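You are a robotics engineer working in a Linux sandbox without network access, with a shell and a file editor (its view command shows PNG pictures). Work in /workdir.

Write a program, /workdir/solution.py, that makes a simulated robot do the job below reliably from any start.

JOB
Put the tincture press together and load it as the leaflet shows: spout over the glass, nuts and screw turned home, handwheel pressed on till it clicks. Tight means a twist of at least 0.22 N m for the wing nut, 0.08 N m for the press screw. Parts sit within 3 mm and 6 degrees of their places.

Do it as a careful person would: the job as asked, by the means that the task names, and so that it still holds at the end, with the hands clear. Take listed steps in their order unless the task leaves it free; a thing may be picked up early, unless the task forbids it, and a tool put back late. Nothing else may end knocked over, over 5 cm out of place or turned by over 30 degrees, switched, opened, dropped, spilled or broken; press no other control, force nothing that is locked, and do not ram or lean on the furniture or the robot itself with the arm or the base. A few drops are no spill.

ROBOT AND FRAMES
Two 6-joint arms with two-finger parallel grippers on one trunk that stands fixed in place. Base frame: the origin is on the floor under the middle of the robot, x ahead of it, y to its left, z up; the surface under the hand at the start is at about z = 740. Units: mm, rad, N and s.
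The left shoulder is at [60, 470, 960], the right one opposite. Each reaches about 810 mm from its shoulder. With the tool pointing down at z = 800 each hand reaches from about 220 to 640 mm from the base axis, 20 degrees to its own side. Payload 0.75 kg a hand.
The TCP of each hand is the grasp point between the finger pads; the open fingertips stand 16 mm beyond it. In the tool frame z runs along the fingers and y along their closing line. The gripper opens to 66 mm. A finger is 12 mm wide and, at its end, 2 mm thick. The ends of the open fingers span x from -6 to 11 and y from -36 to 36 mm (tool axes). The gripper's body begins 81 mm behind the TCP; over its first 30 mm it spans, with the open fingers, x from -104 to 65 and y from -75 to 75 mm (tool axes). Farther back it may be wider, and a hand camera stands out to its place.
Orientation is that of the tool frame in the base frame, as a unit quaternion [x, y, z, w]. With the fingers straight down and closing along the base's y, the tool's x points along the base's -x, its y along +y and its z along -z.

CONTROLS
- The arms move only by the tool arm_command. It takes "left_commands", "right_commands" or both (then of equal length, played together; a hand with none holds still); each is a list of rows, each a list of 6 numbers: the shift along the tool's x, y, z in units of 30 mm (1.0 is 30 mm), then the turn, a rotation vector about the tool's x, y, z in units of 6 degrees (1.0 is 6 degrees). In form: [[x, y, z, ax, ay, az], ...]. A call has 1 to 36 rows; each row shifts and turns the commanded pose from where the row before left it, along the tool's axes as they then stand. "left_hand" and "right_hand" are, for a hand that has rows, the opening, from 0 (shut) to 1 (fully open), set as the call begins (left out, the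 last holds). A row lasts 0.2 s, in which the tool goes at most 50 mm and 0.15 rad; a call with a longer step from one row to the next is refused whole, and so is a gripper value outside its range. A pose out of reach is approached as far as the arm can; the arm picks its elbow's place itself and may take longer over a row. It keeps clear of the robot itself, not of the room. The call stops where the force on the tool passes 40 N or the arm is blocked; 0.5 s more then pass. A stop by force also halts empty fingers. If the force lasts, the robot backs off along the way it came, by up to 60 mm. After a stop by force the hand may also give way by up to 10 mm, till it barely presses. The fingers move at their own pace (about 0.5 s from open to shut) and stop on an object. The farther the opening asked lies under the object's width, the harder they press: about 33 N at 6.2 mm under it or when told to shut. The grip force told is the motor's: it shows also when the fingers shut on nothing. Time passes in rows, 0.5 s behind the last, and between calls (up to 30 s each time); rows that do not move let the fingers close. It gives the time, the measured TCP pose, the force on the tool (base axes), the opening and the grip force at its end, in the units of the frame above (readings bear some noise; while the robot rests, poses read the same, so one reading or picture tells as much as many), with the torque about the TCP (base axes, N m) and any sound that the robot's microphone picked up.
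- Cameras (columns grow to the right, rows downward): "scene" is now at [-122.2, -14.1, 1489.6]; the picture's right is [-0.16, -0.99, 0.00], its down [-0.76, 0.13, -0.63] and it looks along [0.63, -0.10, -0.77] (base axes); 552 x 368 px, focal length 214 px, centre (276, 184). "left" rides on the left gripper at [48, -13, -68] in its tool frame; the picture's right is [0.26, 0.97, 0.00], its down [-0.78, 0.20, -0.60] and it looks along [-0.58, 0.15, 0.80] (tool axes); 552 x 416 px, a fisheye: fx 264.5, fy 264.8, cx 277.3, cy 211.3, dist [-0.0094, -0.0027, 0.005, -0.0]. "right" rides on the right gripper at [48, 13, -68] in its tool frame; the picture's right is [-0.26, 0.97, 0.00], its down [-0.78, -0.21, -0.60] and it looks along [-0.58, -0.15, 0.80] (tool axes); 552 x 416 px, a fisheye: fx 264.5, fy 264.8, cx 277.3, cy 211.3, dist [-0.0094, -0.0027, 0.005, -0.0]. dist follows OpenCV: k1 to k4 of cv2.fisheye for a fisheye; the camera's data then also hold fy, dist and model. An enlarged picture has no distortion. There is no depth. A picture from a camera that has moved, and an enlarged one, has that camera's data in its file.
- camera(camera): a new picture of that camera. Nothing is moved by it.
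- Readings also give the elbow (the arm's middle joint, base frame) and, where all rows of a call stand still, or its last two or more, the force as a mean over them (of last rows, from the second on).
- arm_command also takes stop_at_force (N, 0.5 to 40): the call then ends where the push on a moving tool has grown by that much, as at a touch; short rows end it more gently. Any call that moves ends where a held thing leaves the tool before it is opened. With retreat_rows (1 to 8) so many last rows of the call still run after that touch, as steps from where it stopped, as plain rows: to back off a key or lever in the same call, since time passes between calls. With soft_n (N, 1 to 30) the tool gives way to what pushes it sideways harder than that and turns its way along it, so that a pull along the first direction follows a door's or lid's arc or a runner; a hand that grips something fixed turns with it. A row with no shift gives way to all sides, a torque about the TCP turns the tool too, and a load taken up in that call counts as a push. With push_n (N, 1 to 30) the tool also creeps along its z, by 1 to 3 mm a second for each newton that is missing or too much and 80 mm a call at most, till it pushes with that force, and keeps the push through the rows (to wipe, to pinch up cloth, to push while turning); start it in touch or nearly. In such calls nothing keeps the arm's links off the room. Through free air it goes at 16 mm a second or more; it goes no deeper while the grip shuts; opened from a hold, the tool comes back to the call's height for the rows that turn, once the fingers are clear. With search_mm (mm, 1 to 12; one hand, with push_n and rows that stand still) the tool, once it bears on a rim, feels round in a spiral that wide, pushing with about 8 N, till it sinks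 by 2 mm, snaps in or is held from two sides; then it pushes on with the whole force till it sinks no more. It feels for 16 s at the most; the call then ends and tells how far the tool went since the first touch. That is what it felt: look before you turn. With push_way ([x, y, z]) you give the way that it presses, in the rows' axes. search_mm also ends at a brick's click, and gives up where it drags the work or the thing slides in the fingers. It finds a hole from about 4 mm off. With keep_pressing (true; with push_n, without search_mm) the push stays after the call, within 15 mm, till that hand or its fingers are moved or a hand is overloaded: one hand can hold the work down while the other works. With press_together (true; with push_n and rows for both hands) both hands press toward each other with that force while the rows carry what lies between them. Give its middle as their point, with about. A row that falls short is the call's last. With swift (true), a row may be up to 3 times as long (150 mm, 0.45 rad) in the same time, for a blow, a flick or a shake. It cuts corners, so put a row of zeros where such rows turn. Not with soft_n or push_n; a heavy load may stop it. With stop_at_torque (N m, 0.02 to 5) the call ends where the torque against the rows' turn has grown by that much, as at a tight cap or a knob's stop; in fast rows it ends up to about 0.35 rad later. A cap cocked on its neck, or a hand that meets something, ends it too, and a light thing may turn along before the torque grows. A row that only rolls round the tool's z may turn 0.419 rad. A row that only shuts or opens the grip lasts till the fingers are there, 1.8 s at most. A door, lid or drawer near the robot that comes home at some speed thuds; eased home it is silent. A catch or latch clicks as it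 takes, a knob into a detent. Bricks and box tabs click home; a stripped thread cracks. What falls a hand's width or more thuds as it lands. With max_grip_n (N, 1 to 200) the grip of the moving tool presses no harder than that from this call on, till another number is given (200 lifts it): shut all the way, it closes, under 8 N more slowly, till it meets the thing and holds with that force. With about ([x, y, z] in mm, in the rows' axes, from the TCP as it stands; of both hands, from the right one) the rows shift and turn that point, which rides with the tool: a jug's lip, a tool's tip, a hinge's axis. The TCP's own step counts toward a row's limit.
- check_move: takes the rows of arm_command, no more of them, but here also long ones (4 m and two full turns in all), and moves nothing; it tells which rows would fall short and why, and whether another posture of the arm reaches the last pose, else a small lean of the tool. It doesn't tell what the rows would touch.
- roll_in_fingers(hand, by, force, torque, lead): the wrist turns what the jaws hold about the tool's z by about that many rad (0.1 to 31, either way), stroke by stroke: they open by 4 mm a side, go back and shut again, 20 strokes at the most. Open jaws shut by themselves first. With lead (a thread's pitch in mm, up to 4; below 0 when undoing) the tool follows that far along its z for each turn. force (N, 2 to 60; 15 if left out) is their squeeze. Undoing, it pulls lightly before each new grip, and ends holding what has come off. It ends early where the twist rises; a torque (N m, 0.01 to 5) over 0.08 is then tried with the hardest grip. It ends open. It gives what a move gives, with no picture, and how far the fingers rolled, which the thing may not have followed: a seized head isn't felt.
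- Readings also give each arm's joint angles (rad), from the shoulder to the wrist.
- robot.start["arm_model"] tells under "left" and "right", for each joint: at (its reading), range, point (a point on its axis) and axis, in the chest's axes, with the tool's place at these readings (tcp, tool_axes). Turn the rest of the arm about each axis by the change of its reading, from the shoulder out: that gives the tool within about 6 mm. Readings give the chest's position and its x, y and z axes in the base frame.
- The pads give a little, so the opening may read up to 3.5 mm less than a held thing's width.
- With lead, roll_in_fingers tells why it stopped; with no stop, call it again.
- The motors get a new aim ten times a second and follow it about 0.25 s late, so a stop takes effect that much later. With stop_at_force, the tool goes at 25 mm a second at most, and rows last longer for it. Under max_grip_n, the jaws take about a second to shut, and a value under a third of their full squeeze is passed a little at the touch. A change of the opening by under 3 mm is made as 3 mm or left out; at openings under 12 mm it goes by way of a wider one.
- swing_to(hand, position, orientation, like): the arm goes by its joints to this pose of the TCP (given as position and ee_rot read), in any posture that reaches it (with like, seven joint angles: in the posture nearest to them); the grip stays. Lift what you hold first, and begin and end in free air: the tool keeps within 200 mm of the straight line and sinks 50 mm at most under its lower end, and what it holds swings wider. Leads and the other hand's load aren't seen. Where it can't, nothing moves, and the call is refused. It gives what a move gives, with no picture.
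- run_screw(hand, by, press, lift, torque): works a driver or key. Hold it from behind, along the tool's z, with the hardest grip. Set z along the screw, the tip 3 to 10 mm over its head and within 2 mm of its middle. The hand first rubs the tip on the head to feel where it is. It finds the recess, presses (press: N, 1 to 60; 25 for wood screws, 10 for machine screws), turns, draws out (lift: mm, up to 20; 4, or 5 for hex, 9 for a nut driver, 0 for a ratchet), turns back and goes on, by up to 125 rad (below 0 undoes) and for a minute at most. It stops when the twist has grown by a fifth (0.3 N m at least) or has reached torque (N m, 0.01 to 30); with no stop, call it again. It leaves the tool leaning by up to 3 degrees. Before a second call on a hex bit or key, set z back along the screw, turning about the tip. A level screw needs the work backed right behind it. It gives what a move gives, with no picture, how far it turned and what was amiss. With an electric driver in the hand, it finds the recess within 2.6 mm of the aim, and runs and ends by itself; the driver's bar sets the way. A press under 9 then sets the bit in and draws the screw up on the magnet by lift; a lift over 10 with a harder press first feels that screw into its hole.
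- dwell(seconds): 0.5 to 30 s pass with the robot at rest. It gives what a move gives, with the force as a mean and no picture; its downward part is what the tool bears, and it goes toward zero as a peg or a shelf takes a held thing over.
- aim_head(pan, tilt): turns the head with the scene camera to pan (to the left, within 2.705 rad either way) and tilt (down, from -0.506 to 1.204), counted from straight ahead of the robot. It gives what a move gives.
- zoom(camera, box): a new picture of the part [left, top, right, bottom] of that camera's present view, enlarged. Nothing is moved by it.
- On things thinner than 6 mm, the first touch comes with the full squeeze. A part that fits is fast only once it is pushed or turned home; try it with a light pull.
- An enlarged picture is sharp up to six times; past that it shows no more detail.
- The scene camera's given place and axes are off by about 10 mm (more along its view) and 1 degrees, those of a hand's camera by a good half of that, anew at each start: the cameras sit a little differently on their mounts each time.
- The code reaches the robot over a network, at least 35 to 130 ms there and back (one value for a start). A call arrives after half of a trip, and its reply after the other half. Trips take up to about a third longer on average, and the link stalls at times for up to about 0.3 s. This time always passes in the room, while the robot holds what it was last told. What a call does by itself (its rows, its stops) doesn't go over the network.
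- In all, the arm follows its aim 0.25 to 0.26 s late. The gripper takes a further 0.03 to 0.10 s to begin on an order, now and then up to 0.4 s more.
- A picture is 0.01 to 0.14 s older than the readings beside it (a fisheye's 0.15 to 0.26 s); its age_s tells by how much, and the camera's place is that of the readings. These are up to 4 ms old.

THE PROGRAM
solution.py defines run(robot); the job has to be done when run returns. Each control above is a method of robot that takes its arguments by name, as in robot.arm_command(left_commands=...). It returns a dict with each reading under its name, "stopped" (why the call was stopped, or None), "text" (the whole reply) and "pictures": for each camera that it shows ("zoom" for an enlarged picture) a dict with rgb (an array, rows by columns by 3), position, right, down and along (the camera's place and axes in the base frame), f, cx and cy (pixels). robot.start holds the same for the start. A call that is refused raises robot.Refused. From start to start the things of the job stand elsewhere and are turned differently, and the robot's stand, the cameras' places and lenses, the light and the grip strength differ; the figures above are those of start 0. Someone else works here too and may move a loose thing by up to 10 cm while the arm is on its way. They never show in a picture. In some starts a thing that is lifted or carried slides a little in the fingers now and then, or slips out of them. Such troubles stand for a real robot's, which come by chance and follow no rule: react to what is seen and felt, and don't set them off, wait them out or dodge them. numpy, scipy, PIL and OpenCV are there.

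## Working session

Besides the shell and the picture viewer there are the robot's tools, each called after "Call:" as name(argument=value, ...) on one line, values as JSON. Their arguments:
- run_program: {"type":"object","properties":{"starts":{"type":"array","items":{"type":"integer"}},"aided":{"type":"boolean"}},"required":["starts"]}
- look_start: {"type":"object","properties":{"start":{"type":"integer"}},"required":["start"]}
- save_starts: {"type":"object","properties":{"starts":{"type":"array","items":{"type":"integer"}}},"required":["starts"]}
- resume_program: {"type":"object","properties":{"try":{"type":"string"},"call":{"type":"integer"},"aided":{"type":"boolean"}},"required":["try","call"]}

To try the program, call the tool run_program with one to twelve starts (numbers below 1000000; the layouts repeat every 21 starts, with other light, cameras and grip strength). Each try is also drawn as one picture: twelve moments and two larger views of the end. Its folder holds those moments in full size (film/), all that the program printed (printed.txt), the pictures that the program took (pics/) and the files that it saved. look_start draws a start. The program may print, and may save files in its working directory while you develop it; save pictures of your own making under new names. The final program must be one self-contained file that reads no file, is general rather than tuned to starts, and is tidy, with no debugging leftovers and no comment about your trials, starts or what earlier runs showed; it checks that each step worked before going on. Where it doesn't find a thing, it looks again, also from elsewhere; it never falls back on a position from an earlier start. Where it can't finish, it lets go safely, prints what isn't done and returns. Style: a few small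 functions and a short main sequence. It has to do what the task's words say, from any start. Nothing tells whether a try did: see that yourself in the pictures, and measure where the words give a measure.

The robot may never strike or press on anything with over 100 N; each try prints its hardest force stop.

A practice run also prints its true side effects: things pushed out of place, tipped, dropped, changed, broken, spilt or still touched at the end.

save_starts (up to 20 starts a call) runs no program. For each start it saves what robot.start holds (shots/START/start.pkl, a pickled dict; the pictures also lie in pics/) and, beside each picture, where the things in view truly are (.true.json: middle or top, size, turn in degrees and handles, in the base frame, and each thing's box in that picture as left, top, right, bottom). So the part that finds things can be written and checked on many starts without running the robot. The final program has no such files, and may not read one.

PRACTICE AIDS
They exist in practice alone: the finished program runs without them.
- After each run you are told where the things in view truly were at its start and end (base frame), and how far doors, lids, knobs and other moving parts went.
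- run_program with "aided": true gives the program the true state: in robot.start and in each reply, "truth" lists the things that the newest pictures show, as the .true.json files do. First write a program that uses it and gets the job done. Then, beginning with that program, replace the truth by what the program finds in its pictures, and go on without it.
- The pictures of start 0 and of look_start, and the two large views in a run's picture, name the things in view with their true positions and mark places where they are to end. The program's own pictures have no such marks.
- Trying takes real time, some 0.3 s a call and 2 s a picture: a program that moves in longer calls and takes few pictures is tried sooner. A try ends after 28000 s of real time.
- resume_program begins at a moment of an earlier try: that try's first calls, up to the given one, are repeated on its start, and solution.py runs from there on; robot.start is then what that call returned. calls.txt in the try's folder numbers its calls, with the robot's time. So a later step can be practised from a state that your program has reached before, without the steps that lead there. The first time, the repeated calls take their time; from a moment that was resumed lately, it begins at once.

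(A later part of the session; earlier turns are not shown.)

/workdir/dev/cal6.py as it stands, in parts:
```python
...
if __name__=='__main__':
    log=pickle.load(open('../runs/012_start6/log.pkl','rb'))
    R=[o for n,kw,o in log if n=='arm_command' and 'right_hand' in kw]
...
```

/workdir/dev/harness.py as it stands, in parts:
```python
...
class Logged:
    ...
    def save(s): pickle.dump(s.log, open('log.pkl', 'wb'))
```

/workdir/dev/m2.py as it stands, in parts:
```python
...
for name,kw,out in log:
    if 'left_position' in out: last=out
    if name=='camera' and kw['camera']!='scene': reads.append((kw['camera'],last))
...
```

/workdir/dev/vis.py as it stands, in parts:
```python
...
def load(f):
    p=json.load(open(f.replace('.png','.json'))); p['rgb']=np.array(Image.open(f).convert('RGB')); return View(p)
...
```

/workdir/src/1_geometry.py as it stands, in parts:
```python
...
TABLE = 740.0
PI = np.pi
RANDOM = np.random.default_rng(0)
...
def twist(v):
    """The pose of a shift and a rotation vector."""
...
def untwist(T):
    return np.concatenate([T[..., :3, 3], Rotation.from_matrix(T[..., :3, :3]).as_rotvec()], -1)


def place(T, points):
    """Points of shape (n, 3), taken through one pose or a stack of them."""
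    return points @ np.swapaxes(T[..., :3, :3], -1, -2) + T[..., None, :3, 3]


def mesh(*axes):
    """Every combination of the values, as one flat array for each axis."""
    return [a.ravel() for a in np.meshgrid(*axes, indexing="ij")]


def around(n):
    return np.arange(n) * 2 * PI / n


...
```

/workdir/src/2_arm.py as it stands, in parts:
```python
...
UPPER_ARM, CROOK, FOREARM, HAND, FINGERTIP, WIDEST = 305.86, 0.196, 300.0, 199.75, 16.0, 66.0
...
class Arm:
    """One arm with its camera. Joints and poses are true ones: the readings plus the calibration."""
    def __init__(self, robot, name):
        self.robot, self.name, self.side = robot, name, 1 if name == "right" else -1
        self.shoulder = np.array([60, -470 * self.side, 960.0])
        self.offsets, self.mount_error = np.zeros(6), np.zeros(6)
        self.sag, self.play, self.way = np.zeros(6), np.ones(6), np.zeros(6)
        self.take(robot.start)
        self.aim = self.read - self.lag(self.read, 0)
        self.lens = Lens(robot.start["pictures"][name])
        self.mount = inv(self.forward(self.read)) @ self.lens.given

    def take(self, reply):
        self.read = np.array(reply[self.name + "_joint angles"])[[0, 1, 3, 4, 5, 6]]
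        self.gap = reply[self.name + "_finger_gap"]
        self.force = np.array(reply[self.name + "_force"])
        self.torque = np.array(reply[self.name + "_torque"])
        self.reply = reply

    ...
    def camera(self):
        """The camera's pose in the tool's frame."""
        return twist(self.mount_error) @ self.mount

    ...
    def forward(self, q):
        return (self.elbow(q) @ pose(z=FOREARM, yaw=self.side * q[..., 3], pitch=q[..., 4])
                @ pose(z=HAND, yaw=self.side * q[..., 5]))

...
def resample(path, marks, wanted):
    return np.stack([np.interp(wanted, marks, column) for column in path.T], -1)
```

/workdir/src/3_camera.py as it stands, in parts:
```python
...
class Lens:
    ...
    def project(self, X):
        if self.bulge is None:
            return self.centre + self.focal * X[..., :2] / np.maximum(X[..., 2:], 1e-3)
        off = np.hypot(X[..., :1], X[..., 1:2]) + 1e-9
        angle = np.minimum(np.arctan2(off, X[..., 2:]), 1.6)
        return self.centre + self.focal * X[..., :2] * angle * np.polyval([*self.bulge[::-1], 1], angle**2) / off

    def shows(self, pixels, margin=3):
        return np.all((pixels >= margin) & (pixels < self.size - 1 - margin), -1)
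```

View /workdir/pics/a.png

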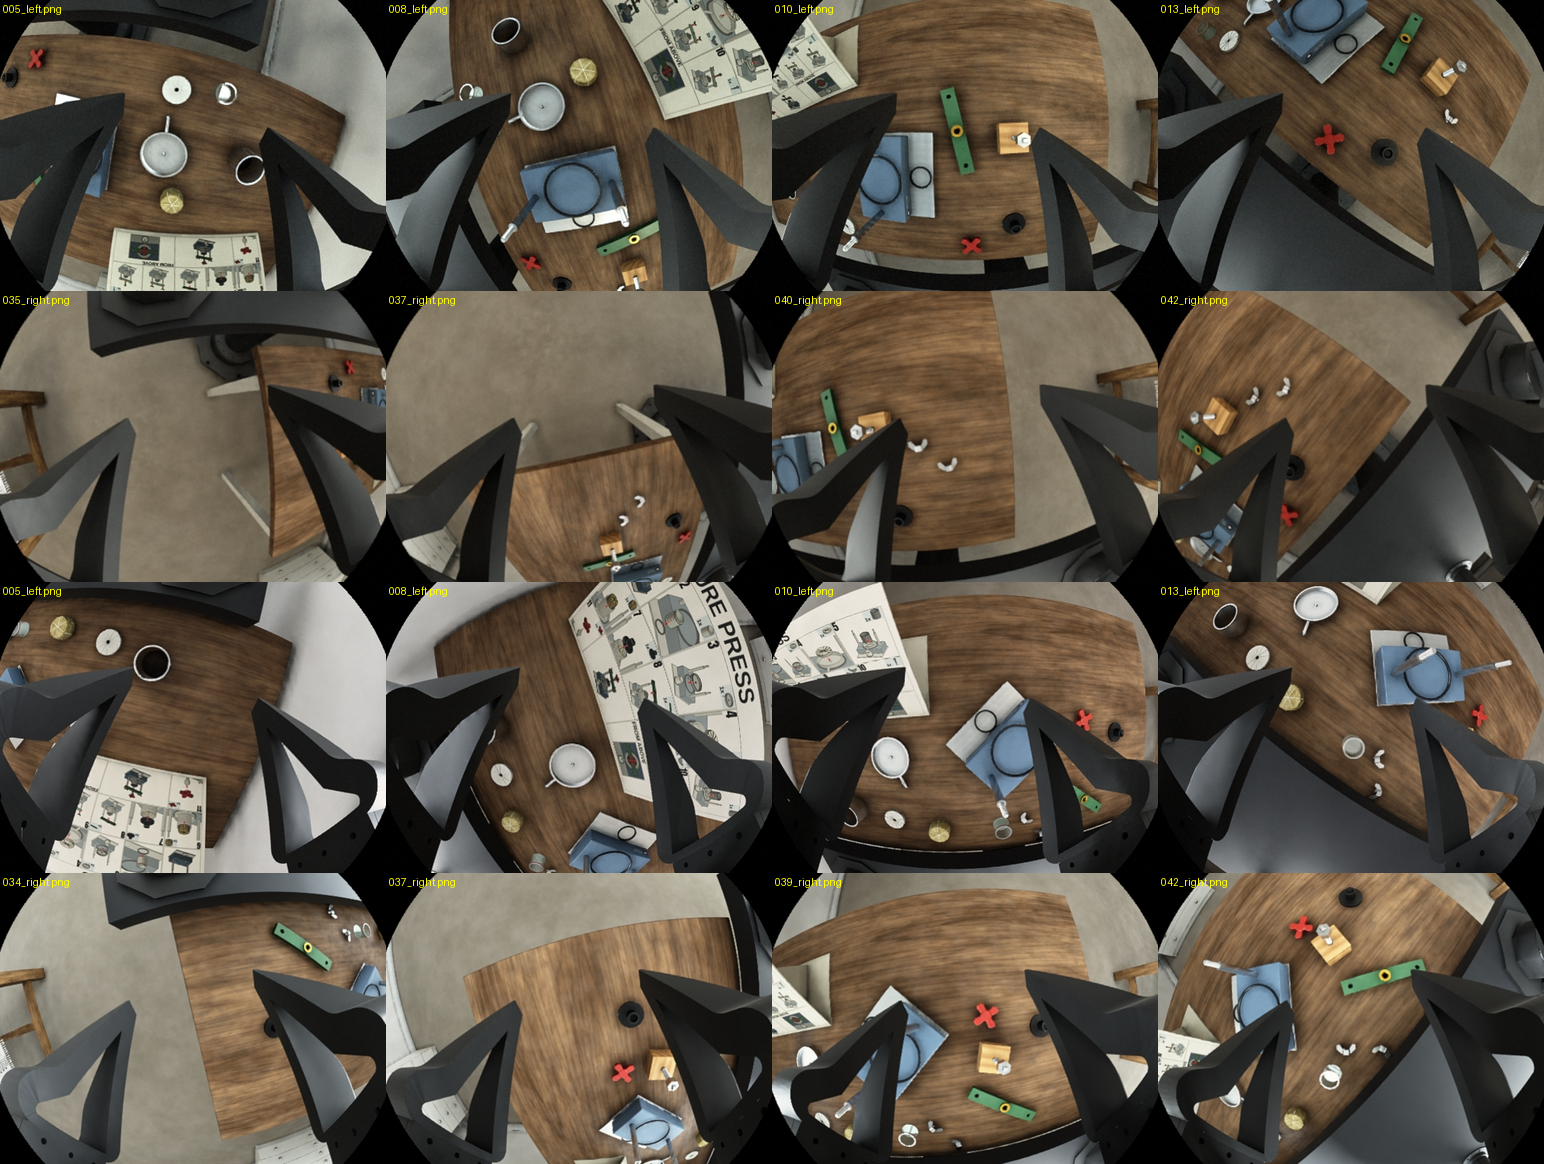

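View /workdir/pics/b.png

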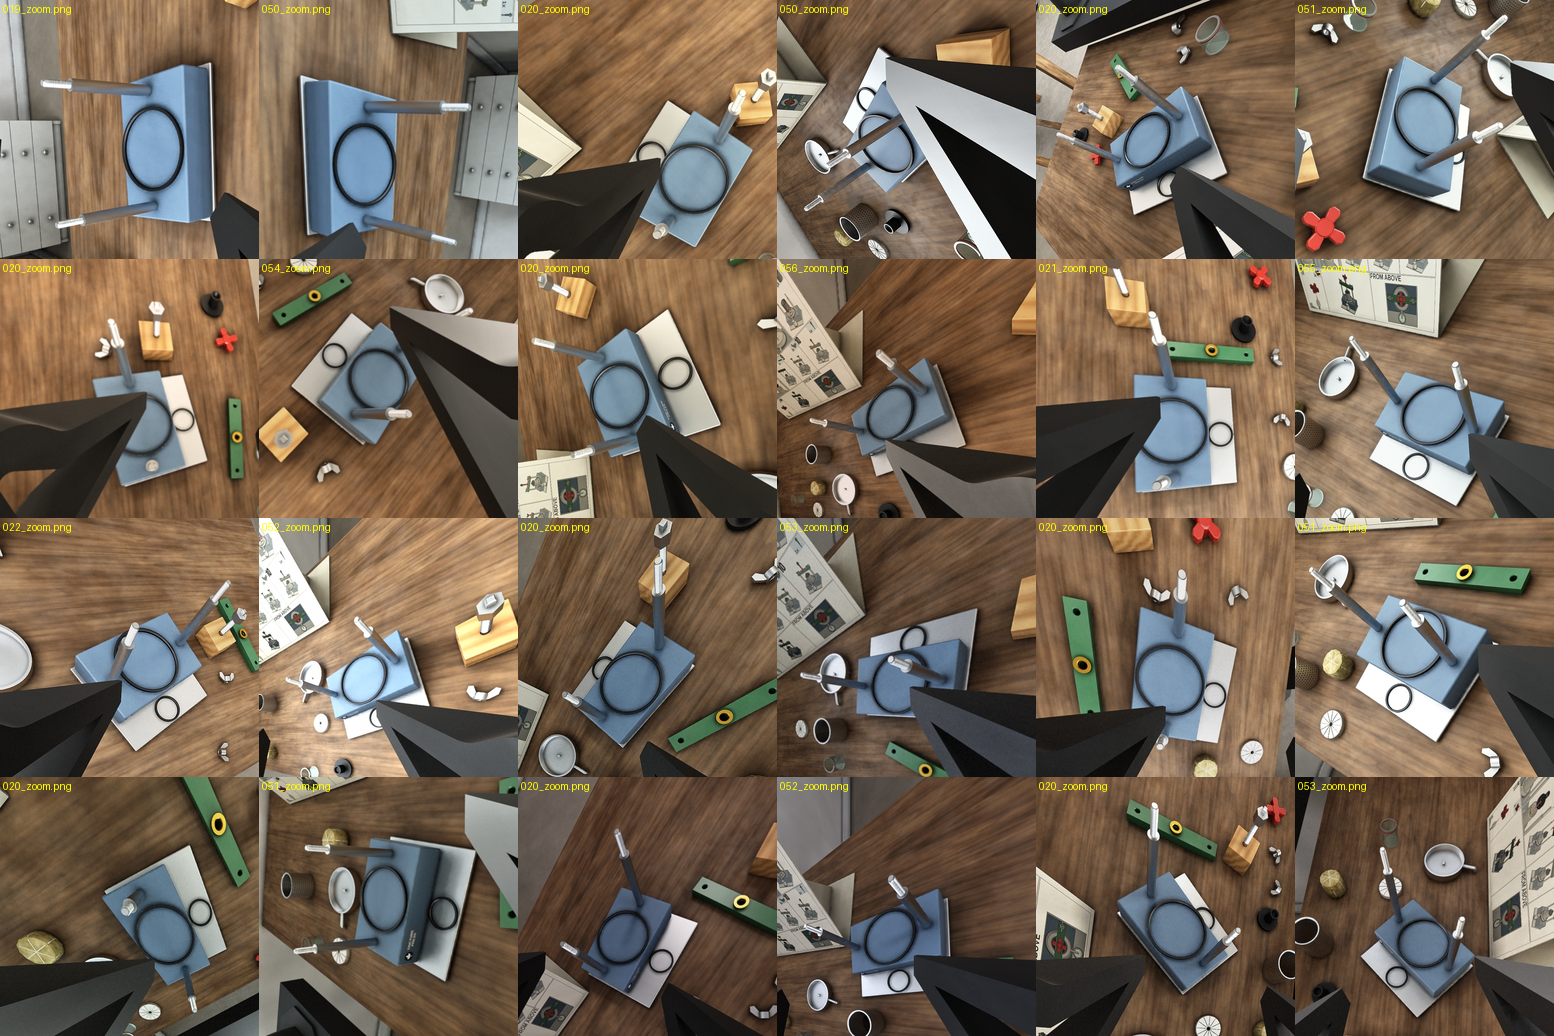

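```bash
cd /workdir/src && cat > 4_shapes.py <<'E'
# ---------------------------------------------------------------- shapes

def circle(r, z, x=0, y=0, n=48):
    return np.c_[x + r * np.cos(around(n)), y + r * np.sin(around(n)), np.full(n, z)]


def rectangle(x0, x1, y0, y1, z):
    return np.array([(x0, y0, z), (x1, y0, z), (x1, y1, z), (x0, y1, z)], float)


def prism(outline, other_z):
    return np.vstack([outline, outline * [1, 1, 0] + [0, 0, other_z]])


def cylinder(r, z0, z1, x=0, y=0):
    return prism(circle(r, z0, x, y, 20), z1)


def edge(corners, closed=True, far_side=False):
    """Rows of point, direction and a flag for edges that only show where they face away from the eye."""
    corners = np.array(corners, float)
    corners = np.vstack([corners, corners[:1]]) if closed else corners
    marks = np.r_[0, np.cumsum(norm(np.diff(corners, axis=0), axis=1))]
    count = int(2.6 * np.sqrt(marks[-1])) + 1
    wanted = (np.arange(count) + 0.5) / count * marks[-1]
    points = resample(corners, marks, wanted)
    along = resample(corners, marks, wanted + 0.01) - points
    return np.c_[points, along / norm(along, axis=1)[:, None], np.full(count, far_side)]


class Solid:
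    """A convex body, with a convex hollow if it has one."""

    def __init__(self, corners, hollow=None):
        self.corners, self.hollow = np.array(corners, float), None if hollow is None else Solid(hollow)
        self.faces = np.unique(ConvexHull(self.corners).equations.round(4), axis=0)

    def span(self, points, eye, grow):
        """The stretch of each line from a point (0) to the eye (1) that lies inside."""
        room = grow - self.faces[:, 3] - points @ self.faces[:, :3].T
        rate = (eye - points) @ self.faces[:, :3].T + 1e-9
        return (np.where(rate < 0, room / rate, 0).max(1).clip(0, None),
                np.where(rate > 0, room / rate, 1).min(1).clip(None, 1))

    def hides(self, points, eye, grow=-0.4):
        enter, leave = self.span(points, eye, grow)
        if self.hollow is None:
            return enter < leave
        first, last = self.hollow.span(points, eye, -grow)
        return (enter < leave) & ((first > enter) | (last < leave))


def tube(outer, inner, z0, z1, floor=None, y=0):
    return Solid(cylinder(outer, z0, z1, 0, y), cylinder(inner, z0 - 1 if floor is None else floor, z1 + 1, 0, y))


def grasps(x, y, z, yaws, floor, width, opening, cost=0.0, tilts=(0, 0.2, 0.4, 0.6, 0.8)):
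    """Rows of tool pose, width, opening and cost for grasps at a point, with the fingertips above a floor."""
    yaw, tilt = mesh(yaws, np.unique(np.r_[tilts, np.negative(tilts)]))
    depth = np.minimum((z - floor - 6 * abs(np.sin(tilt))) / np.cos(tilt), 12)
    tools = pose(z=z, yaw=yaw) @ pose(x, y, pitch=PI + tilt) @ pose(x=-abs(tilt) * 2, z=depth - FINGERTIP)
    return np.c_[untwist(tools), np.tile([width, opening], (len(yaw), 1)), cost + 12 * abs(tilt)]


@dataclass
class Shape:
    """What a part looks like and how it is held. Its origin is the middle of its underside."""
    name: str
    colour: str
    solids: list
    edges: list
    rounds: list = field(default_factory=list)      # radius, from z, to z, x, y of upright cylinders
    grasps: list = field(default_factory=list)
    turns: int = 0                                  # its symmetry about z; 0 for a round part
    rests: list = field(default_factory=lambda: [np.eye(4)])
    squeeze: float = 200

    def __post_init__(self):
        self.edges = np.vstack(self.edges)
        self.corners = np.vstack([solid.corners for solid in self.solids])
        self.grasps = np.vstack(self.grasps + [np.zeros((0, 9))])
        self.height = self.corners[:, 2].max()
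        self.radius = norm(self.corners[:, :2], axis=1).max()

    def yaws(self, step):
        """The turns about z that look different."""
        return np.arange(0, 2 * PI / self.turns - 1e-6, step) if self.turns else np.zeros(1)

    def outline(self, eye):
        """The points and directions of the edges that an eye in the shape's frame sees."""
        rows = [self.edges]
        for r, z0, z1, x, y in self.rounds:
            towards = eye[:2] - [x, y]
            for side in (-1, 1):
                a = np.arctan2(towards[1], towards[0]) + side * np.arccos(r / max(norm(towards), r))
                rows.append(edge([(x + r * np.cos(a), y + r * np.sin(a), z) for z in (z0, z1)], False))
        rows = np.vstack(rows)
        faces_eye = np.sum((eye - rows[:, :3]) * np.cross(rows[:, 3:6], [0, 0, 1]), 1) > 0
        rows = rows[~(faces_eye & (rows[:, 6] > 0))]
        rows = rows[~self.hides(rows[:, :3], eye)]
        return rows[:, :3], rows[:, 3:6]

    def hides(self, points, eye, grow=-0.4):
        return np.any([solid.hides(points, eye, grow) for solid in self.solids], 0)


def rim_edges(outer, inner, z0, z1, y):
    return [edge(circle(outer, z0, 0, y)), edge(circle(outer, z1, 0, y), far_side=True),
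            edge(circle(inner, z0, 0, y)), edge(circle(inner, z1, 0, y)[::-1], far_side=True)]


AXIS_Y, GLASS_Y, POSTS = 26.8, -57.6, (-75, 75)
BLOCK = rectangle(-94, 94, -30, 82.4, 55)
WING = np.array([(8.3, 0, 2), (12, 0, 4), (20, 0, 12), (20, 0, 21), (14, 0, 22), (7, 0, 12)])
WINGS = [WING * [side, 1, 1] for side in (-1, 1)]
SPOKE = np.array([(11, -6, 19), (23, -8, 19), (29, -4.5, 19), (29, 4.5, 19), (23, 8, 19), (11, 6, 19)], float)
SPOKES = place(pose(yaw=around(4)), SPOKE)
HEXAGON = place(pose(yaw=PI / 6), circle(12.7, 102, n=6))
ANY_WAY = around(24)

BASE = Shape(
    "base", "blue", turns=1,
    solids=[Solid(prism(BLOCK, 8)), Solid(prism(rectangle(-100, 100, -86, 86, 8), 0))]
    + [Solid(cylinder(r, 55, top, x, AXIS_Y)) for x in POSTS for r, top in ((7, 175), (4, 209))]
    + [tube(54.7, 50.5, 55, 59, y=AXIS_Y), tube(25.3, 21.7, 8, 11.5, y=GLASS_Y)],
    edges=[edge(BLOCK), edge(BLOCK * [1, 1, 0] + [0, 0, 8]), edge(rectangle(-100, 100, -86, 86, 8))]
    + [edge([corner, corner * [1, 1, 0] + [0, 0, 8]], False) for corner in BLOCK]
    + rim_edges(54.7, 50.5, 55, 59, AXIS_Y) + rim_edges(25.3, 21.7, 8, 11.5, GLASS_Y)
    + [edge(circle(r, z, x, AXIS_Y)) for x in POSTS for r, z in ((7, 55), (7, 175), (3, 209))],
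    rounds=[(r, z0, z1, x, AXIS_Y) for x in POSTS for r, z0, z1 in ((7, 55, 175), (3.9, 175, 207))])
GLASS = Shape(
    "glass", "clear", squeeze=15,
    solids=[Solid(cylinder(21, 0, 44), cylinder(21.5, -1, 45))],
    edges=[edge(circle(21, 44)), edge(circle(18.5, 44)), edge(circle(20, 0))], rounds=[(20.5, 2, 42, 0, 0)],
    grasps=[grasps(0, 0, 33, ANY_WAY, 23, 42, 62)])
PAN = Shape(
    "pan", "bright", turns=1,
    solids=[Solid(cylinder(50, 0, 3)), tube(50, 46.2, 3, 18), Solid(cylinder(3.7, 3, 13)),
            Solid(prism(rectangle(-3.5, 3.5, -84, -50, 10), 3))],
    edges=[edge(circle(50, 18)), edge(circle(46.2, 18)), edge(circle(2.2, 14))]
    + [edge([(x, -52, 7), (x, -80, 7)], False) for x in (-3.5, 3.5)],
    grasps=[grasps(0, side * 48, 13, ANY_WAY[np.cos(ANY_WAY) * side > -0.9], 6.5, 4, 22) for side in (-1, 1)])
DISC = Shape(
    "disc", "bright",
    solids=[tube(29, 4.2, 0, 10)],
    edges=[edge(circle(29, 9)), edge(circle(29, 0)), edge(circle(4.2, 10))],
    grasps=[grasps(0, 0, 7, ANY_WAY, 2, 58, 66)])
SLEEVE = Shape(
    "sleeve", "bright",
    solids=[tube(33, 29.5, 0, 65)],
    edges=[edge(circle(33, 65)), edge(circle(30, 64.5))], rounds=[(33, 2, 63, 0, 0)],
    grasps=[grasps(0, side * 31.3, 57, ANY_WAY, 45, 3.5, 22) for side in (-1, 1)])
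BUNDLE = Shape(
    "bundle", "herb", squeeze=5,
    solids=[Solid(cylinder(26, 0, 40))],
    edges=[edge(circle(24.5, 40)), edge(circle(24.5, 0))], rounds=[(26.5, 8, 32, 0, 0)],
    grasps=[grasps(0, 0, 32, ANY_WAY, 24, 53, 66)])
PLATE = Shape(
    "plate", "dark",
    solids=[Solid(cylinder(29, 0, 7)), Solid(cylinder(12, 7, 34))],
    edges=[edge(circle(29, 7)), edge(circle(29, 0)), edge(circle(12, 34)), edge(circle(9.1, 34))],
    rounds=[(12, 8, 33, 0, 0)],
    grasps=[grasps(0, 0, 27, ANY_WAY, 17, 24, 46)])
BAR = Shape(
    "crossbar", "green", turns=2,
    solids=[Solid(prism(rectangle(-92, 92, -15, 15, 16), 0)), Solid(cylinder(12, 16, 22))],
    edges=[edge(rectangle(-92, 92, -15, 15, 16)), edge(rectangle(-92, 92, -15, 15, 0)),
           edge(circle(12, 22)), edge(circle(7.3, 22)), edge(circle(12, 16))]
    + [edge(circle(r, z, x)) for x in POSTS for r, z in ((5.5, 16), (4.5, 15))],
    grasps=[grasps(0, 0, 10, around(2), 3, 30, 54)])
NUT = Shape(
    "wing nut", "bright", turns=2, rests=[pose(z=8.3, roll=PI / 2) @ pose(z=-11), np.eye(4)],
    solids=[Solid(cylinder(8.3, 0, 12))] + [Solid(np.vstack([w + [0, 1.75, 0], w - [0, 1.75, 0]])) for w in WINGS],
    edges=[edge(circle(8.3, 12)), edge(circle(8.3, 0)), edge(circle(4.7, 12))]
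    + [edge(w + [0, y, 0], False) for w in WINGS for y in (-1.75, 1.75)],
    rounds=[(8.3, 0, 12, 0, 0)],
    grasps=[grasps(0, 0, 8, around(2), 2.5, 16.6, 40, tilts=[0])])
SCREW = Shape(
    "press screw", "bright", turns=2,
    solids=[Solid(prism(HEXAGON, 86)), Solid(prism(rectangle(-4, 4, -4, 4, 110), 102)),
            Solid(cylinder(5.8, 42, 86)), Solid(cylinder(4.5, 0, 42))],
    edges=[edge(HEXAGON), edge(HEXAGON - [0, 0, 16]), edge(rectangle(-4, 4, -4, 4, 109)),
           edge(rectangle(-3, 3, -3, 3, 110)), edge(rectangle(-4, 4, -4, 4, 102))]
    + [edge([corner, corner - [0, 0, 16]], False) for corner in HEXAGON],
    rounds=[(5.6, 43, 85, 0, 0), (4.5, 2, 41, 0, 0)],
    grasps=[grasps(0, 0, 96, around(6) + PI / 2, 87, 22, 44)])
WHEEL = Shape(
    "handwheel", "red", turns=4,
    solids=[Solid(cylinder(11, 0, 20))] + [Solid(prism(spoke, 9)) for spoke in SPOKES],
    edges=[edge(circle(10, 20)), edge(circle(11, 0))]
    + [edge(spoke - [0, 0, 1], False, True) for spoke in SPOKES] + [edge(spoke - [0, 0, 10], False) for spoke in SPOKES],
    grasps=[grasps(0, 0, 14, around(4), 7, 58, 66)])
HOLDER = Shape(
    "holder", "pine", turns=4,
    solids=[Solid(prism(rectangle(-30, 30, -30, 30, 40), 0))],
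    edges=[edge(rectangle(-30, 30, -30, 30, 40)), edge(rectangle(-30, 30, -30, 30, 0))]
    + [edge([corner, corner - [0, 0, 40]], False) for corner in rectangle(-30, 30, -30, 30, 40)])

FINGER = np.array([(x, y, -behind) for behind, xs, ys in ((-12, (-3, 8), (0, 2)), (45, (-28, 28), (4, 28)),
                                                           (75, (-22, 22), (5, 29))) for x in xs for y in ys], float)
FINGERS = [Solid(FINGER * [1, side, 1]) for side in (-1, 1)]


E
cat > 5_vision.py <<'E'
# ---------------------------------------------------------------- seeing

class View(Lens):
    """One picture from a hand camera."""

    def __init__(self, arm, picture):
        super().__init__(picture)
        self.arm, self.read, self.gap = arm, arm.read, arm.gap
        self.in_tool = inv(arm.forward(self.read)) @ self.given
        self.rgb = picture["rgb"].astype(np.float32) / 255
        self.blurred = {}

    def pose_for(self, offsets, mount_error):
        return self.arm.forward(self.read + offsets) @ twist(mount_error) @ self.in_tool

    @property
    def pose(self):
        return self.pose_for(self.arm.offsets, self.arm.mount_error)

    @property
    def tool(self):
        return self.pose @ inv(self.arm.camera)

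    def clear(self, X, grow=1.0):
        """Which points of the camera's frame are in the picture and not behind a finger."""
        seen = self.shows(self.project(X)) & (X[:, 2] > 0.55 * norm(X, axis=1))
        for side, finger in zip((-1, 1), FINGERS):
            to_finger = pose(y=-side * self.gap / 2) @ self.arm.camera
            seen &= ~finger.hides(place(to_finger, X), to_finger[:3, 3], grow)
        return seen

    def outline(self, shape, T, others=()):
        """Visible edge points of a shape at T, in its own frame, with their pixels and normals."""
        to_camera = inv(self.pose) @ T
        eye = inv(to_camera)[:3, 3]
        points, along = shape.outline(eye)
        seen = self.clear(place(to_camera, points))
        for other, at in others:
            to_other = inv(at) @ T
            seen &= ~other.hides(place(to_other, points), place(to_other, eye[None])[0], 0.2)
        points, along = points[seen], along[seen]
        pixels = self.project(place(to_camera, points))
        run = self.project(place(to_camera, points + 0.1 * along)) - pixels
        return points, pixels, run[:, ::-1] * [1, -1] / (norm(run, axis=1)[:, None] + 1e-9)

    def scale(self, T):
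        return self.focal[0] / norm(T[:3, 3] - self.pose[:3, 3])

    def smooth(self, size):
        if size not in self.blurred:
            self.blurred[size] = cv2.GaussianBlur(np.sqrt(self.rgb + 0.01), (0, 0), 0.7 * size)
        return self.blurred[size]

    def contrast(self, pixels, normals, size):
        """How sharply the colour changes along the normals, at a blur of this size."""
        ends = [sample(self.smooth(size), pixels + side * size * normals) for side in (-0.7, 0.7)]
        return norm(ends[1] - ends[0], axis=-1) / 2.4

    def nearest_edges(self, pixels, normals, window):
        """The distance along each normal to the likeliest edge within the window, and whether there is one."""
        size = 2 ** int(np.log2(max(window / 3, 1)))
        offs = np.arange(-window - size, window + size + 0.01, size / 2)
        across = normals[:, None, ::-1] * [1, -1]
        line = pixels[:, None] + offs[:, None] * normals[:, None]
        colours = sum(sample(self.smooth(size), line + k * size * across) for k in (-1.5, 0, 1.5)) / 3
        slope = norm(gaussian_filter1d(colours, 1.0, axis=1, order=1, mode="nearest"), axis=2) * 1.15
        before, peak, after = slope[:, :-2], slope[:, 1:-1], slope[:, 2:]
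        merit = ((peak >= before) & (peak > after)) * np.minimum(peak, 0.06) * np.exp(-1.4 * (offs[1:-1] / window) ** 2)
        best = np.arange(len(pixels)), merit.argmax(1)
        shift = (before[best] - after[best]) / (before[best] - 2 * peak[best] + after[best] - 1e-9)
        return offs[1:-1][best[1]] + size / 4 * np.clip(shift, -1, 1), (merit[best] > 0) & (peak[best] > 0.011)


def sample(image, pixels):
    return cv2.remap(image, pixels.astype(np.float32), None, cv2.INTER_LINEAR, borderMode=cv2.BORDER_REPLICATE)


def search(views, shape, T, moves, blur, others=()):
    """Of the poses T @ moves, the one whose edges the pictures show best."""
    merit = np.zeros(len(moves))
    for view in views:
        points, _, normals = view.outline(shape, T, others)
        if len(points):
            size = 2 ** int(np.log2(max(blur * view.scale(T), 1)) + 0.5)
            pixels = view.project(place(inv(view.pose) @ T @ moves, points))
            merit += np.minimum(view.contrast(pixels, normals, size), 0.05).sum(1)
    return T @ moves[merit.argmax()]


def fit(views, shape, T, doubt, windows=(4, 2.5, 1.5, 1, 0.6, 0.6), others=()):
    """Draw the pose T onto the edges in the pictures, moving it by about `doubt` along and about its own axes.

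    Gives the pose and the share of the visible edges that were found there.
    """
    start, support = T, 0.0
    for window in windows:
        stiffness = np.diag(1 / (np.array(doubt) + 1e-6) ** 2)
        pull, hits = -stiffness @ untwist(inv(start) @ T), []
        for view in views:
            points, pixels, normals = view.outline(shape, T, others)
            if len(points) < 8:
                continue
            reach = max(window * view.scale(T), 2)
            offs, found = view.nearest_edges(pixels, normals, reach)
            moved = view.project(place(inv(view.pose) @ T @ twist(1e-4 * np.eye(6)), points))
            rates = np.sum((moved - pixels) * normals, -1) / 1e-4
            weights = found / (1 + (offs / (0.4 * reach)) ** 2) ** 2 / (0.7 * reach) ** 2
            stiffness += rates * weights @ rates.T
            pull += rates @ (weights * offs)
            hits += list(found & (abs(offs) < 0.5 * reach))
        T = T @ twist(np.linalg.solve(stiffness, pull))
        support = np.sum(hits) / max(len(hits), 30)
    return T, support


E
cat > ../dev/data.py <<'E'
import sys, pickle, json, glob, os, time
sys.path.insert(0,'/workdir')
import numpy as np, cv2
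from PIL import Image
import types
S=types.ModuleType('S'); sys.modules['S']=S
exec(compile(''.join(open(f).read() for f in sorted(glob.glob('/workdir/src/*.py'))),'S','exec'),S.__dict__)
from S import *
np.set_printoptions(precision=2, suppress=True, linewidth=220)
def picture(f):
    p=json.load(open(f.replace('.png','.json'))); p['rgb']=np.array(Image.open(f).convert('RGB')); return p
class Stub: pass
def load_run(run):
    """arms, views (with .file, .call) of a logged run"""
    log=pickle.load(open(run+'/log.pkl','rb')); r=Stub()
    if log[0][0]=='start': r.start=dict(log[0][2]); log=log[1:]
    else: r.start=pickle.load(open('/workdir/shots/%s/start.pkl'%run.split('start')[-1],'rb'))
    r.start['pictures']={h:picture(f'{run}/pics/000_{h}.png') for h in ('left','right')}
    arms={h:Arm(r,h) for h in ('left','right')}
    files=[f for f in sorted(glob.glob(run+'/pics/*.png')) if '/000_' not in f]; views=[]; k=0
    for i,(name,kw,out) in enumerate(log):
        if 'left_position' in out:
            for a in arms.values(): a.take(out)
        if name in('camera','zoom'):
            if kw['camera']!='scene':
                v=View(arms[kw['camera']],picture(files[k])); v.file=files[k]; v.call=i+1; v.truth=out.get('truth'); views.append(v)
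            k+=1
    return arms,views,log
def truths(s):
    T=[]
    for c in ('scene','left','right'):
        for t in json.load(open(f'/workdir/shots/{s}/pics/000_{c}.true.json'))['things']:
            if not any(u['name']==t['name'] and u['centre']==t['centre'] for u in T): T.append(t)
    return T
KEY={'base':'BASE','glass':'GLASS','pan':'PAN','disc':'DISC','sleeve':'SLEEVE','bundle':'BUNDLE','plate':'PLATE','crossbar':'BAR','nut':'NUT','screw':'SCREW','handwheel':'WHEEL','holder':'HOLDER'}
def true_pose(t):
    k=KEY.get(t['name'].split()[-1])
    if not k: return None,None
    sh=getattr(S,k); T=pose(*t['centre'][:2],TABLE,np.radians(t['yaw']))
    if k=='PAN': T=T@pose(y=18)
    if k=='NUT': T=T@sh.rests[0]
    if k=='SCREW': T=T@pose(z=8)
    return sh,T
def overlay(v,items,scale=1.0,gamma=0.8):
    im=cv2.resize((255*v.rgb**gamma).astype(np.uint8),None,fx=scale,fy=scale,interpolation=cv2.INTER_CUBIC)
    for i,(sh,T) in enumerate(items):
        _,uv,_=v.outline(sh,T,[o for j,o in enumerate(items) if j!=i])
        for u in uv: cv2.circle(im,tuple(np.round(((u+.5)*scale-.5)*16).astype(int).tolist()),18,[(255,0,255),(0,255,0),(0,255,255),(255,255,0)][i%4],-1,cv2.LINE_AA,4)
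    return im
def sheet(ims,cols,out='/workdir/pics/a.png'):
    h=max(i.shape[0] for i in ims); w=max(i.shape[1] for i in ims); R=-(-len(ims)//cols); o=np.zeros((R*h,cols*w,3),np.uint8)
    for k,i in enumerate(ims):
        if i.ndim==2: i=np.dstack([i]*3)
        o[k//cols*h:k//cols*h+i.shape[0],k%cols*w:k%cols*w+i.shape[1]]=i
    Image.fromarray(o).save(out)
STARTS=[0,2,3,4,5,7,9,11,13,14,15,17]
E
cat > ../dev/t1.py <<'E'
from data import *
out={}; ims=[]
for s in STARTS:
    t0=time.time(); arms,views,log=load_run(f'/workdir/runs/014_start{s}')
    B=[true_pose(t)[1] for t in truths(s) if 'base' in t['name']][0]
    line=[]
    for v in views:
        if v.bulge is not None: continue
        g=np.radians(np.arange(-6,6.1,0.5)); a,b,c=mesh(g,g,np.radians([-4,-2,0,2,4]))
        C=inv(B)@v.pose; moves=C@twist(np.c_[0*a,0*a,0*a,a,b,c])@inv(C)
        T=search([v],BASE,B,moves,2.5)
        T,sup=fit([v],BASE,T,[20,20,20,.05,.05,.05],(6,4,3,2,1.5,1,1,1))
        out[s,v.call]=(T,sup); line.append('%.2f'%sup)
        if len(ims)<6 and v.call%3==0: ims.append(overlay(v,[(BASE,T)]))
    print(s,*line,'%.1fs'%(time.time()-t0))
pickle.dump(out,open('basefits.pkl','wb')); sheet(ims,3)
E
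cd ../dev && python3 t1.py
```

```text
0 0.78 0.48 0.73 0.71 0.75 0.47 0.66 0.82 0.51 0.43 3.5s
2 0.53 0.35 0.33 0.56 0.30 0.83 0.72 0.82 0.78 0.81 3.0s
3 0.74 0.85 0.65 0.78 0.56 0.81 0.49 0.45 0.78 0.64 3.1s
4 0.45 0.35 0.47 0.72 0.75 0.69 0.78 0.57 0.71 0.82 3.1s
5 0.83 0.54 0.84 0.50 0.60 0.59 0.65 0.81 0.57 0.62 3.3s
7 0.79 0.42 0.79 0.76 0.72 0.65 0.45 0.81 0.90 0.38 3.0s
9 0.87 0.66 0.62 0.66 0.74 0.85 0.81 0.83 0.75 0.88 3.6s
11 0.85 0.65 0.73 0.72 0.69 0.57 0.72 0.46 0.53 0.56 3.0s
13 0.58 0.73 0.81 0.87 0.86 0.83 0.55 0.44 0.53 0.69 3.1s
14 0.37 0.45 0.43 0.51 0.59 0.68 0.30 0.82 0.45 0.69 3.3s
15 0.85 0.87 0.82 0.80 0.84 0.44 0.58 0.48 0.45 0.57 3.3s
17 0.83 0.80 0.61 0.51 0.79 0.66 0.85 0.50 0.59 0.82 3.5s
```

View /workdir/pics/a.png

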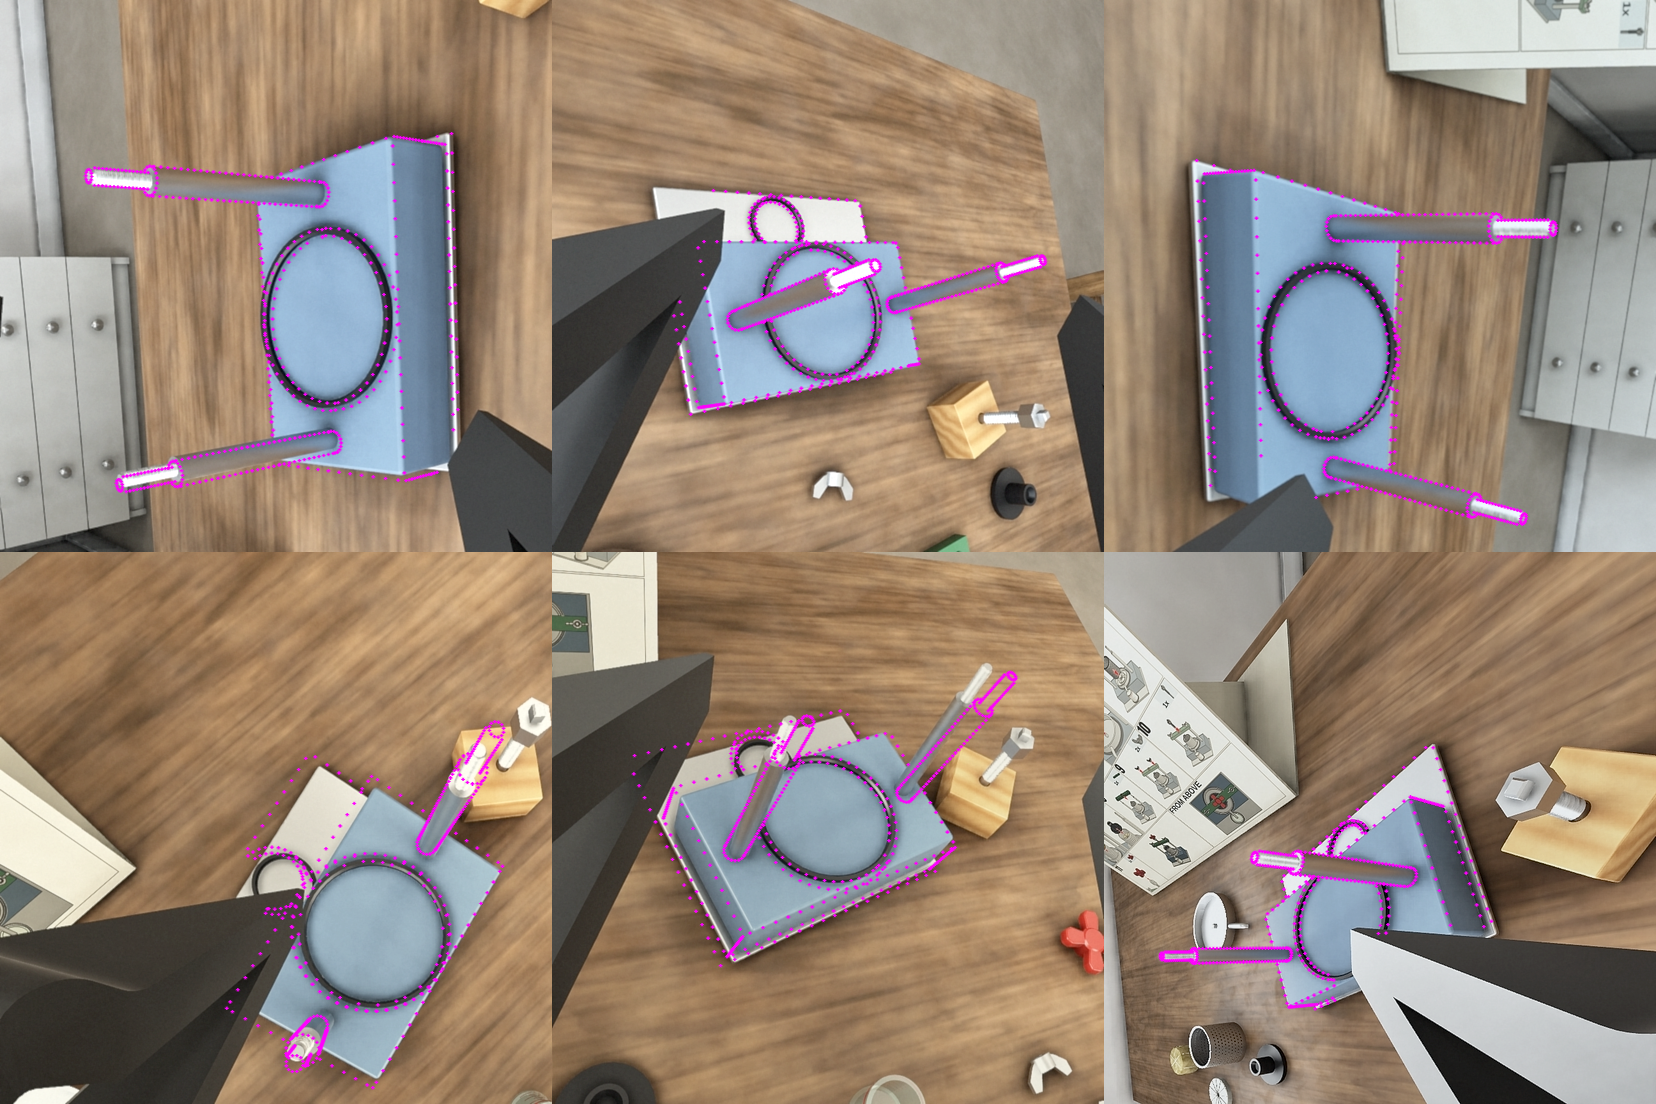

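```bash
cd /workdir/src && python3 - <<'E'
s=open('5_vision.py').read()
a=s.index('    def contrast('); b=s.index('    def nearest_edges')
s=s[:a]+'''    def edge_maps(self, spread):
        """For eight directions, how strong an edge lies within `spread` pixels; smaller maps for wider spreads."""
        if spread not in self.maps:
            dx, dy = (cv2.Scharr(self.smooth(1), cv2.CV_32F, *d) / 32 for d in ((1, 0), (0, 1)))
            xx, xy, yy = (np.einsum("ijk,ijk->ij", a, b) for a, b in ((dx, dx), (dx, dy), (dy, dy)))
            maps = []
            for c, s in zip(np.cos(around(16)[:8]), np.sin(around(16)[:8])):
                along = (c * c * xx + 2 * c * s * xy + s * s * yy) / (xx + yy + 1e-9)
                strength = np.clip(np.sqrt(xx + yy) * 20 - 0.2, 0, 1) * along**4
                strength = cv2.dilate(strength.astype(np.float32), np.ones((spread | 1, spread | 1)))
                maps.append(np.pad(cv2.GaussianBlur(strength, (0, 0), spread / 2)[1:-1, 1:-1], 1))
            self.maps[spread] = np.array(maps)
        return self.maps[spread]

    def edge_merit(self, shape, T, moves, blur, others):
        """For each of the poses T @ moves, how much of the shape's outline the picture shows."""
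        points, _, normals = (a[::2] for a in self.outline(shape, T, others))
        maps = self.edge_maps(2 ** int(np.log2(np.clip(blur * self.scale(T), 1, 32)) + 0.5))
        pixels = self.project(place(inv(self.pose) @ T @ moves, points))
        u, v = np.moveaxis(np.clip(pixels + 0.5, 0, self.size - 1).astype(int), -1, 0)
        direction = np.round(np.arctan2(normals[:, 1], normals[:, 0]) * 8 / PI).astype(int) % 8
        return maps[direction, v, u].sum(1)

'''+s[b:]
a=s.index('def search('); b=s.index('def fit(')
s=s[:a]+'''def search(views, shape, T, doubt, others=()):
    """The pose within about `doubt` of T whose edges the pictures show best, by narrowing random trials."""
    doubt = np.array(doubt, float)
    middle, trials = pose(z=shape.height / 2), RANDOM.normal(size=(4000, 6))
    for blur in np.geomspace(max(doubt[:3].max() / 2.5, 1), 0.7, 7):
        moves = middle @ twist(trials * doubt) @ inv(middle)
        merit = sum(view.edge_merit(shape, T @ moves[0], inv(moves[0]) @ moves, blur, others) for view in views)
        best = trials[np.argsort(-merit * np.exp(-0.005 * np.sum(trials**2, 1)))[:30]]
        scatter = RANDOM.multivariate_normal(np.zeros(6), 0.3 * np.cov(best.T), 1200)
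        trials = np.vstack([best, np.tile(best, (40, 1)) + scatter])
    return T @ middle @ twist(best[0] * doubt) @ inv(middle)


'''+s[b:]
s=s.replace("self.blurred = {}","self.blurred, self.maps = {}, {}").replace("; smaller maps for wider spreads","")
s=s.replace("middle, trials = pose(z=shape.height / 2), RANDOM.normal(size=(4000, 6))","middle, trials = pose(z=shape.height / 2), np.vstack([np.zeros(6), RANDOM.normal(size=(4000, 6))])")
open('5_vision.py','w').write(s)
E
cd ../dev && python3 - <<'E'
s=open('t1.py').read()
a=s.index('        g=np.rad'); b=s.index('        out[s')
s=s[:a]+'''        T=search([v],BASE,B,[18,18,12,.035,.035,.05])
        T,sup=fit([v],BASE,T,[20,20,20,.05,.05,.05],(4,3,3,2,1.5,1,1,1))
'''+s[b:]
open('t1.py','w').write(s)
E
python3 t1.py
```

```text
0 0.80 0.76 0.77 0.77 0.75 0.77 0.71 0.75 0.85 0.52 7.7s
2 0.46 0.62 0.59 0.68 0.42 0.86 0.80 0.83 0.79 0.85 6.8s
3 0.79 0.83 0.78 0.78 0.77 0.80 0.78 0.55 0.72 0.76 6.5s
4 0.78 0.69 0.77 0.74 0.78 0.74 0.83 0.78 0.70 0.82 6.3s
5 0.85 0.87 0.83 0.83 0.84 0.80 0.67 0.81 0.84 0.88 6.4s
7 0.81 0.80 0.79 0.87 0.87 0.83 0.89 0.86 0.89 0.85 6.7s
9 0.90 0.79 0.79 0.85 0.81 0.85 0.80 0.84 0.75 0.88 7.0s
11 0.86 0.79 0.79 0.79 0.72 0.79 0.85 0.78 0.72 0.72 6.0s
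13 0.82 0.78 0.82 0.89 0.86 0.84 0.64 0.80 0.81 0.80 6.0s
14 0.79 0.87 0.82 0.80 0.74 0.87 0.82 0.83 0.81 0.79 6.2s
15 0.88 0.88 0.81 0.81 0.84 0.84 0.91 0.85 0.84 0.84 6.2s
17 0.81 0.89 0.76 0.82 0.79 0.78 0.84 0.84 0.77 0.83 6.3s
```

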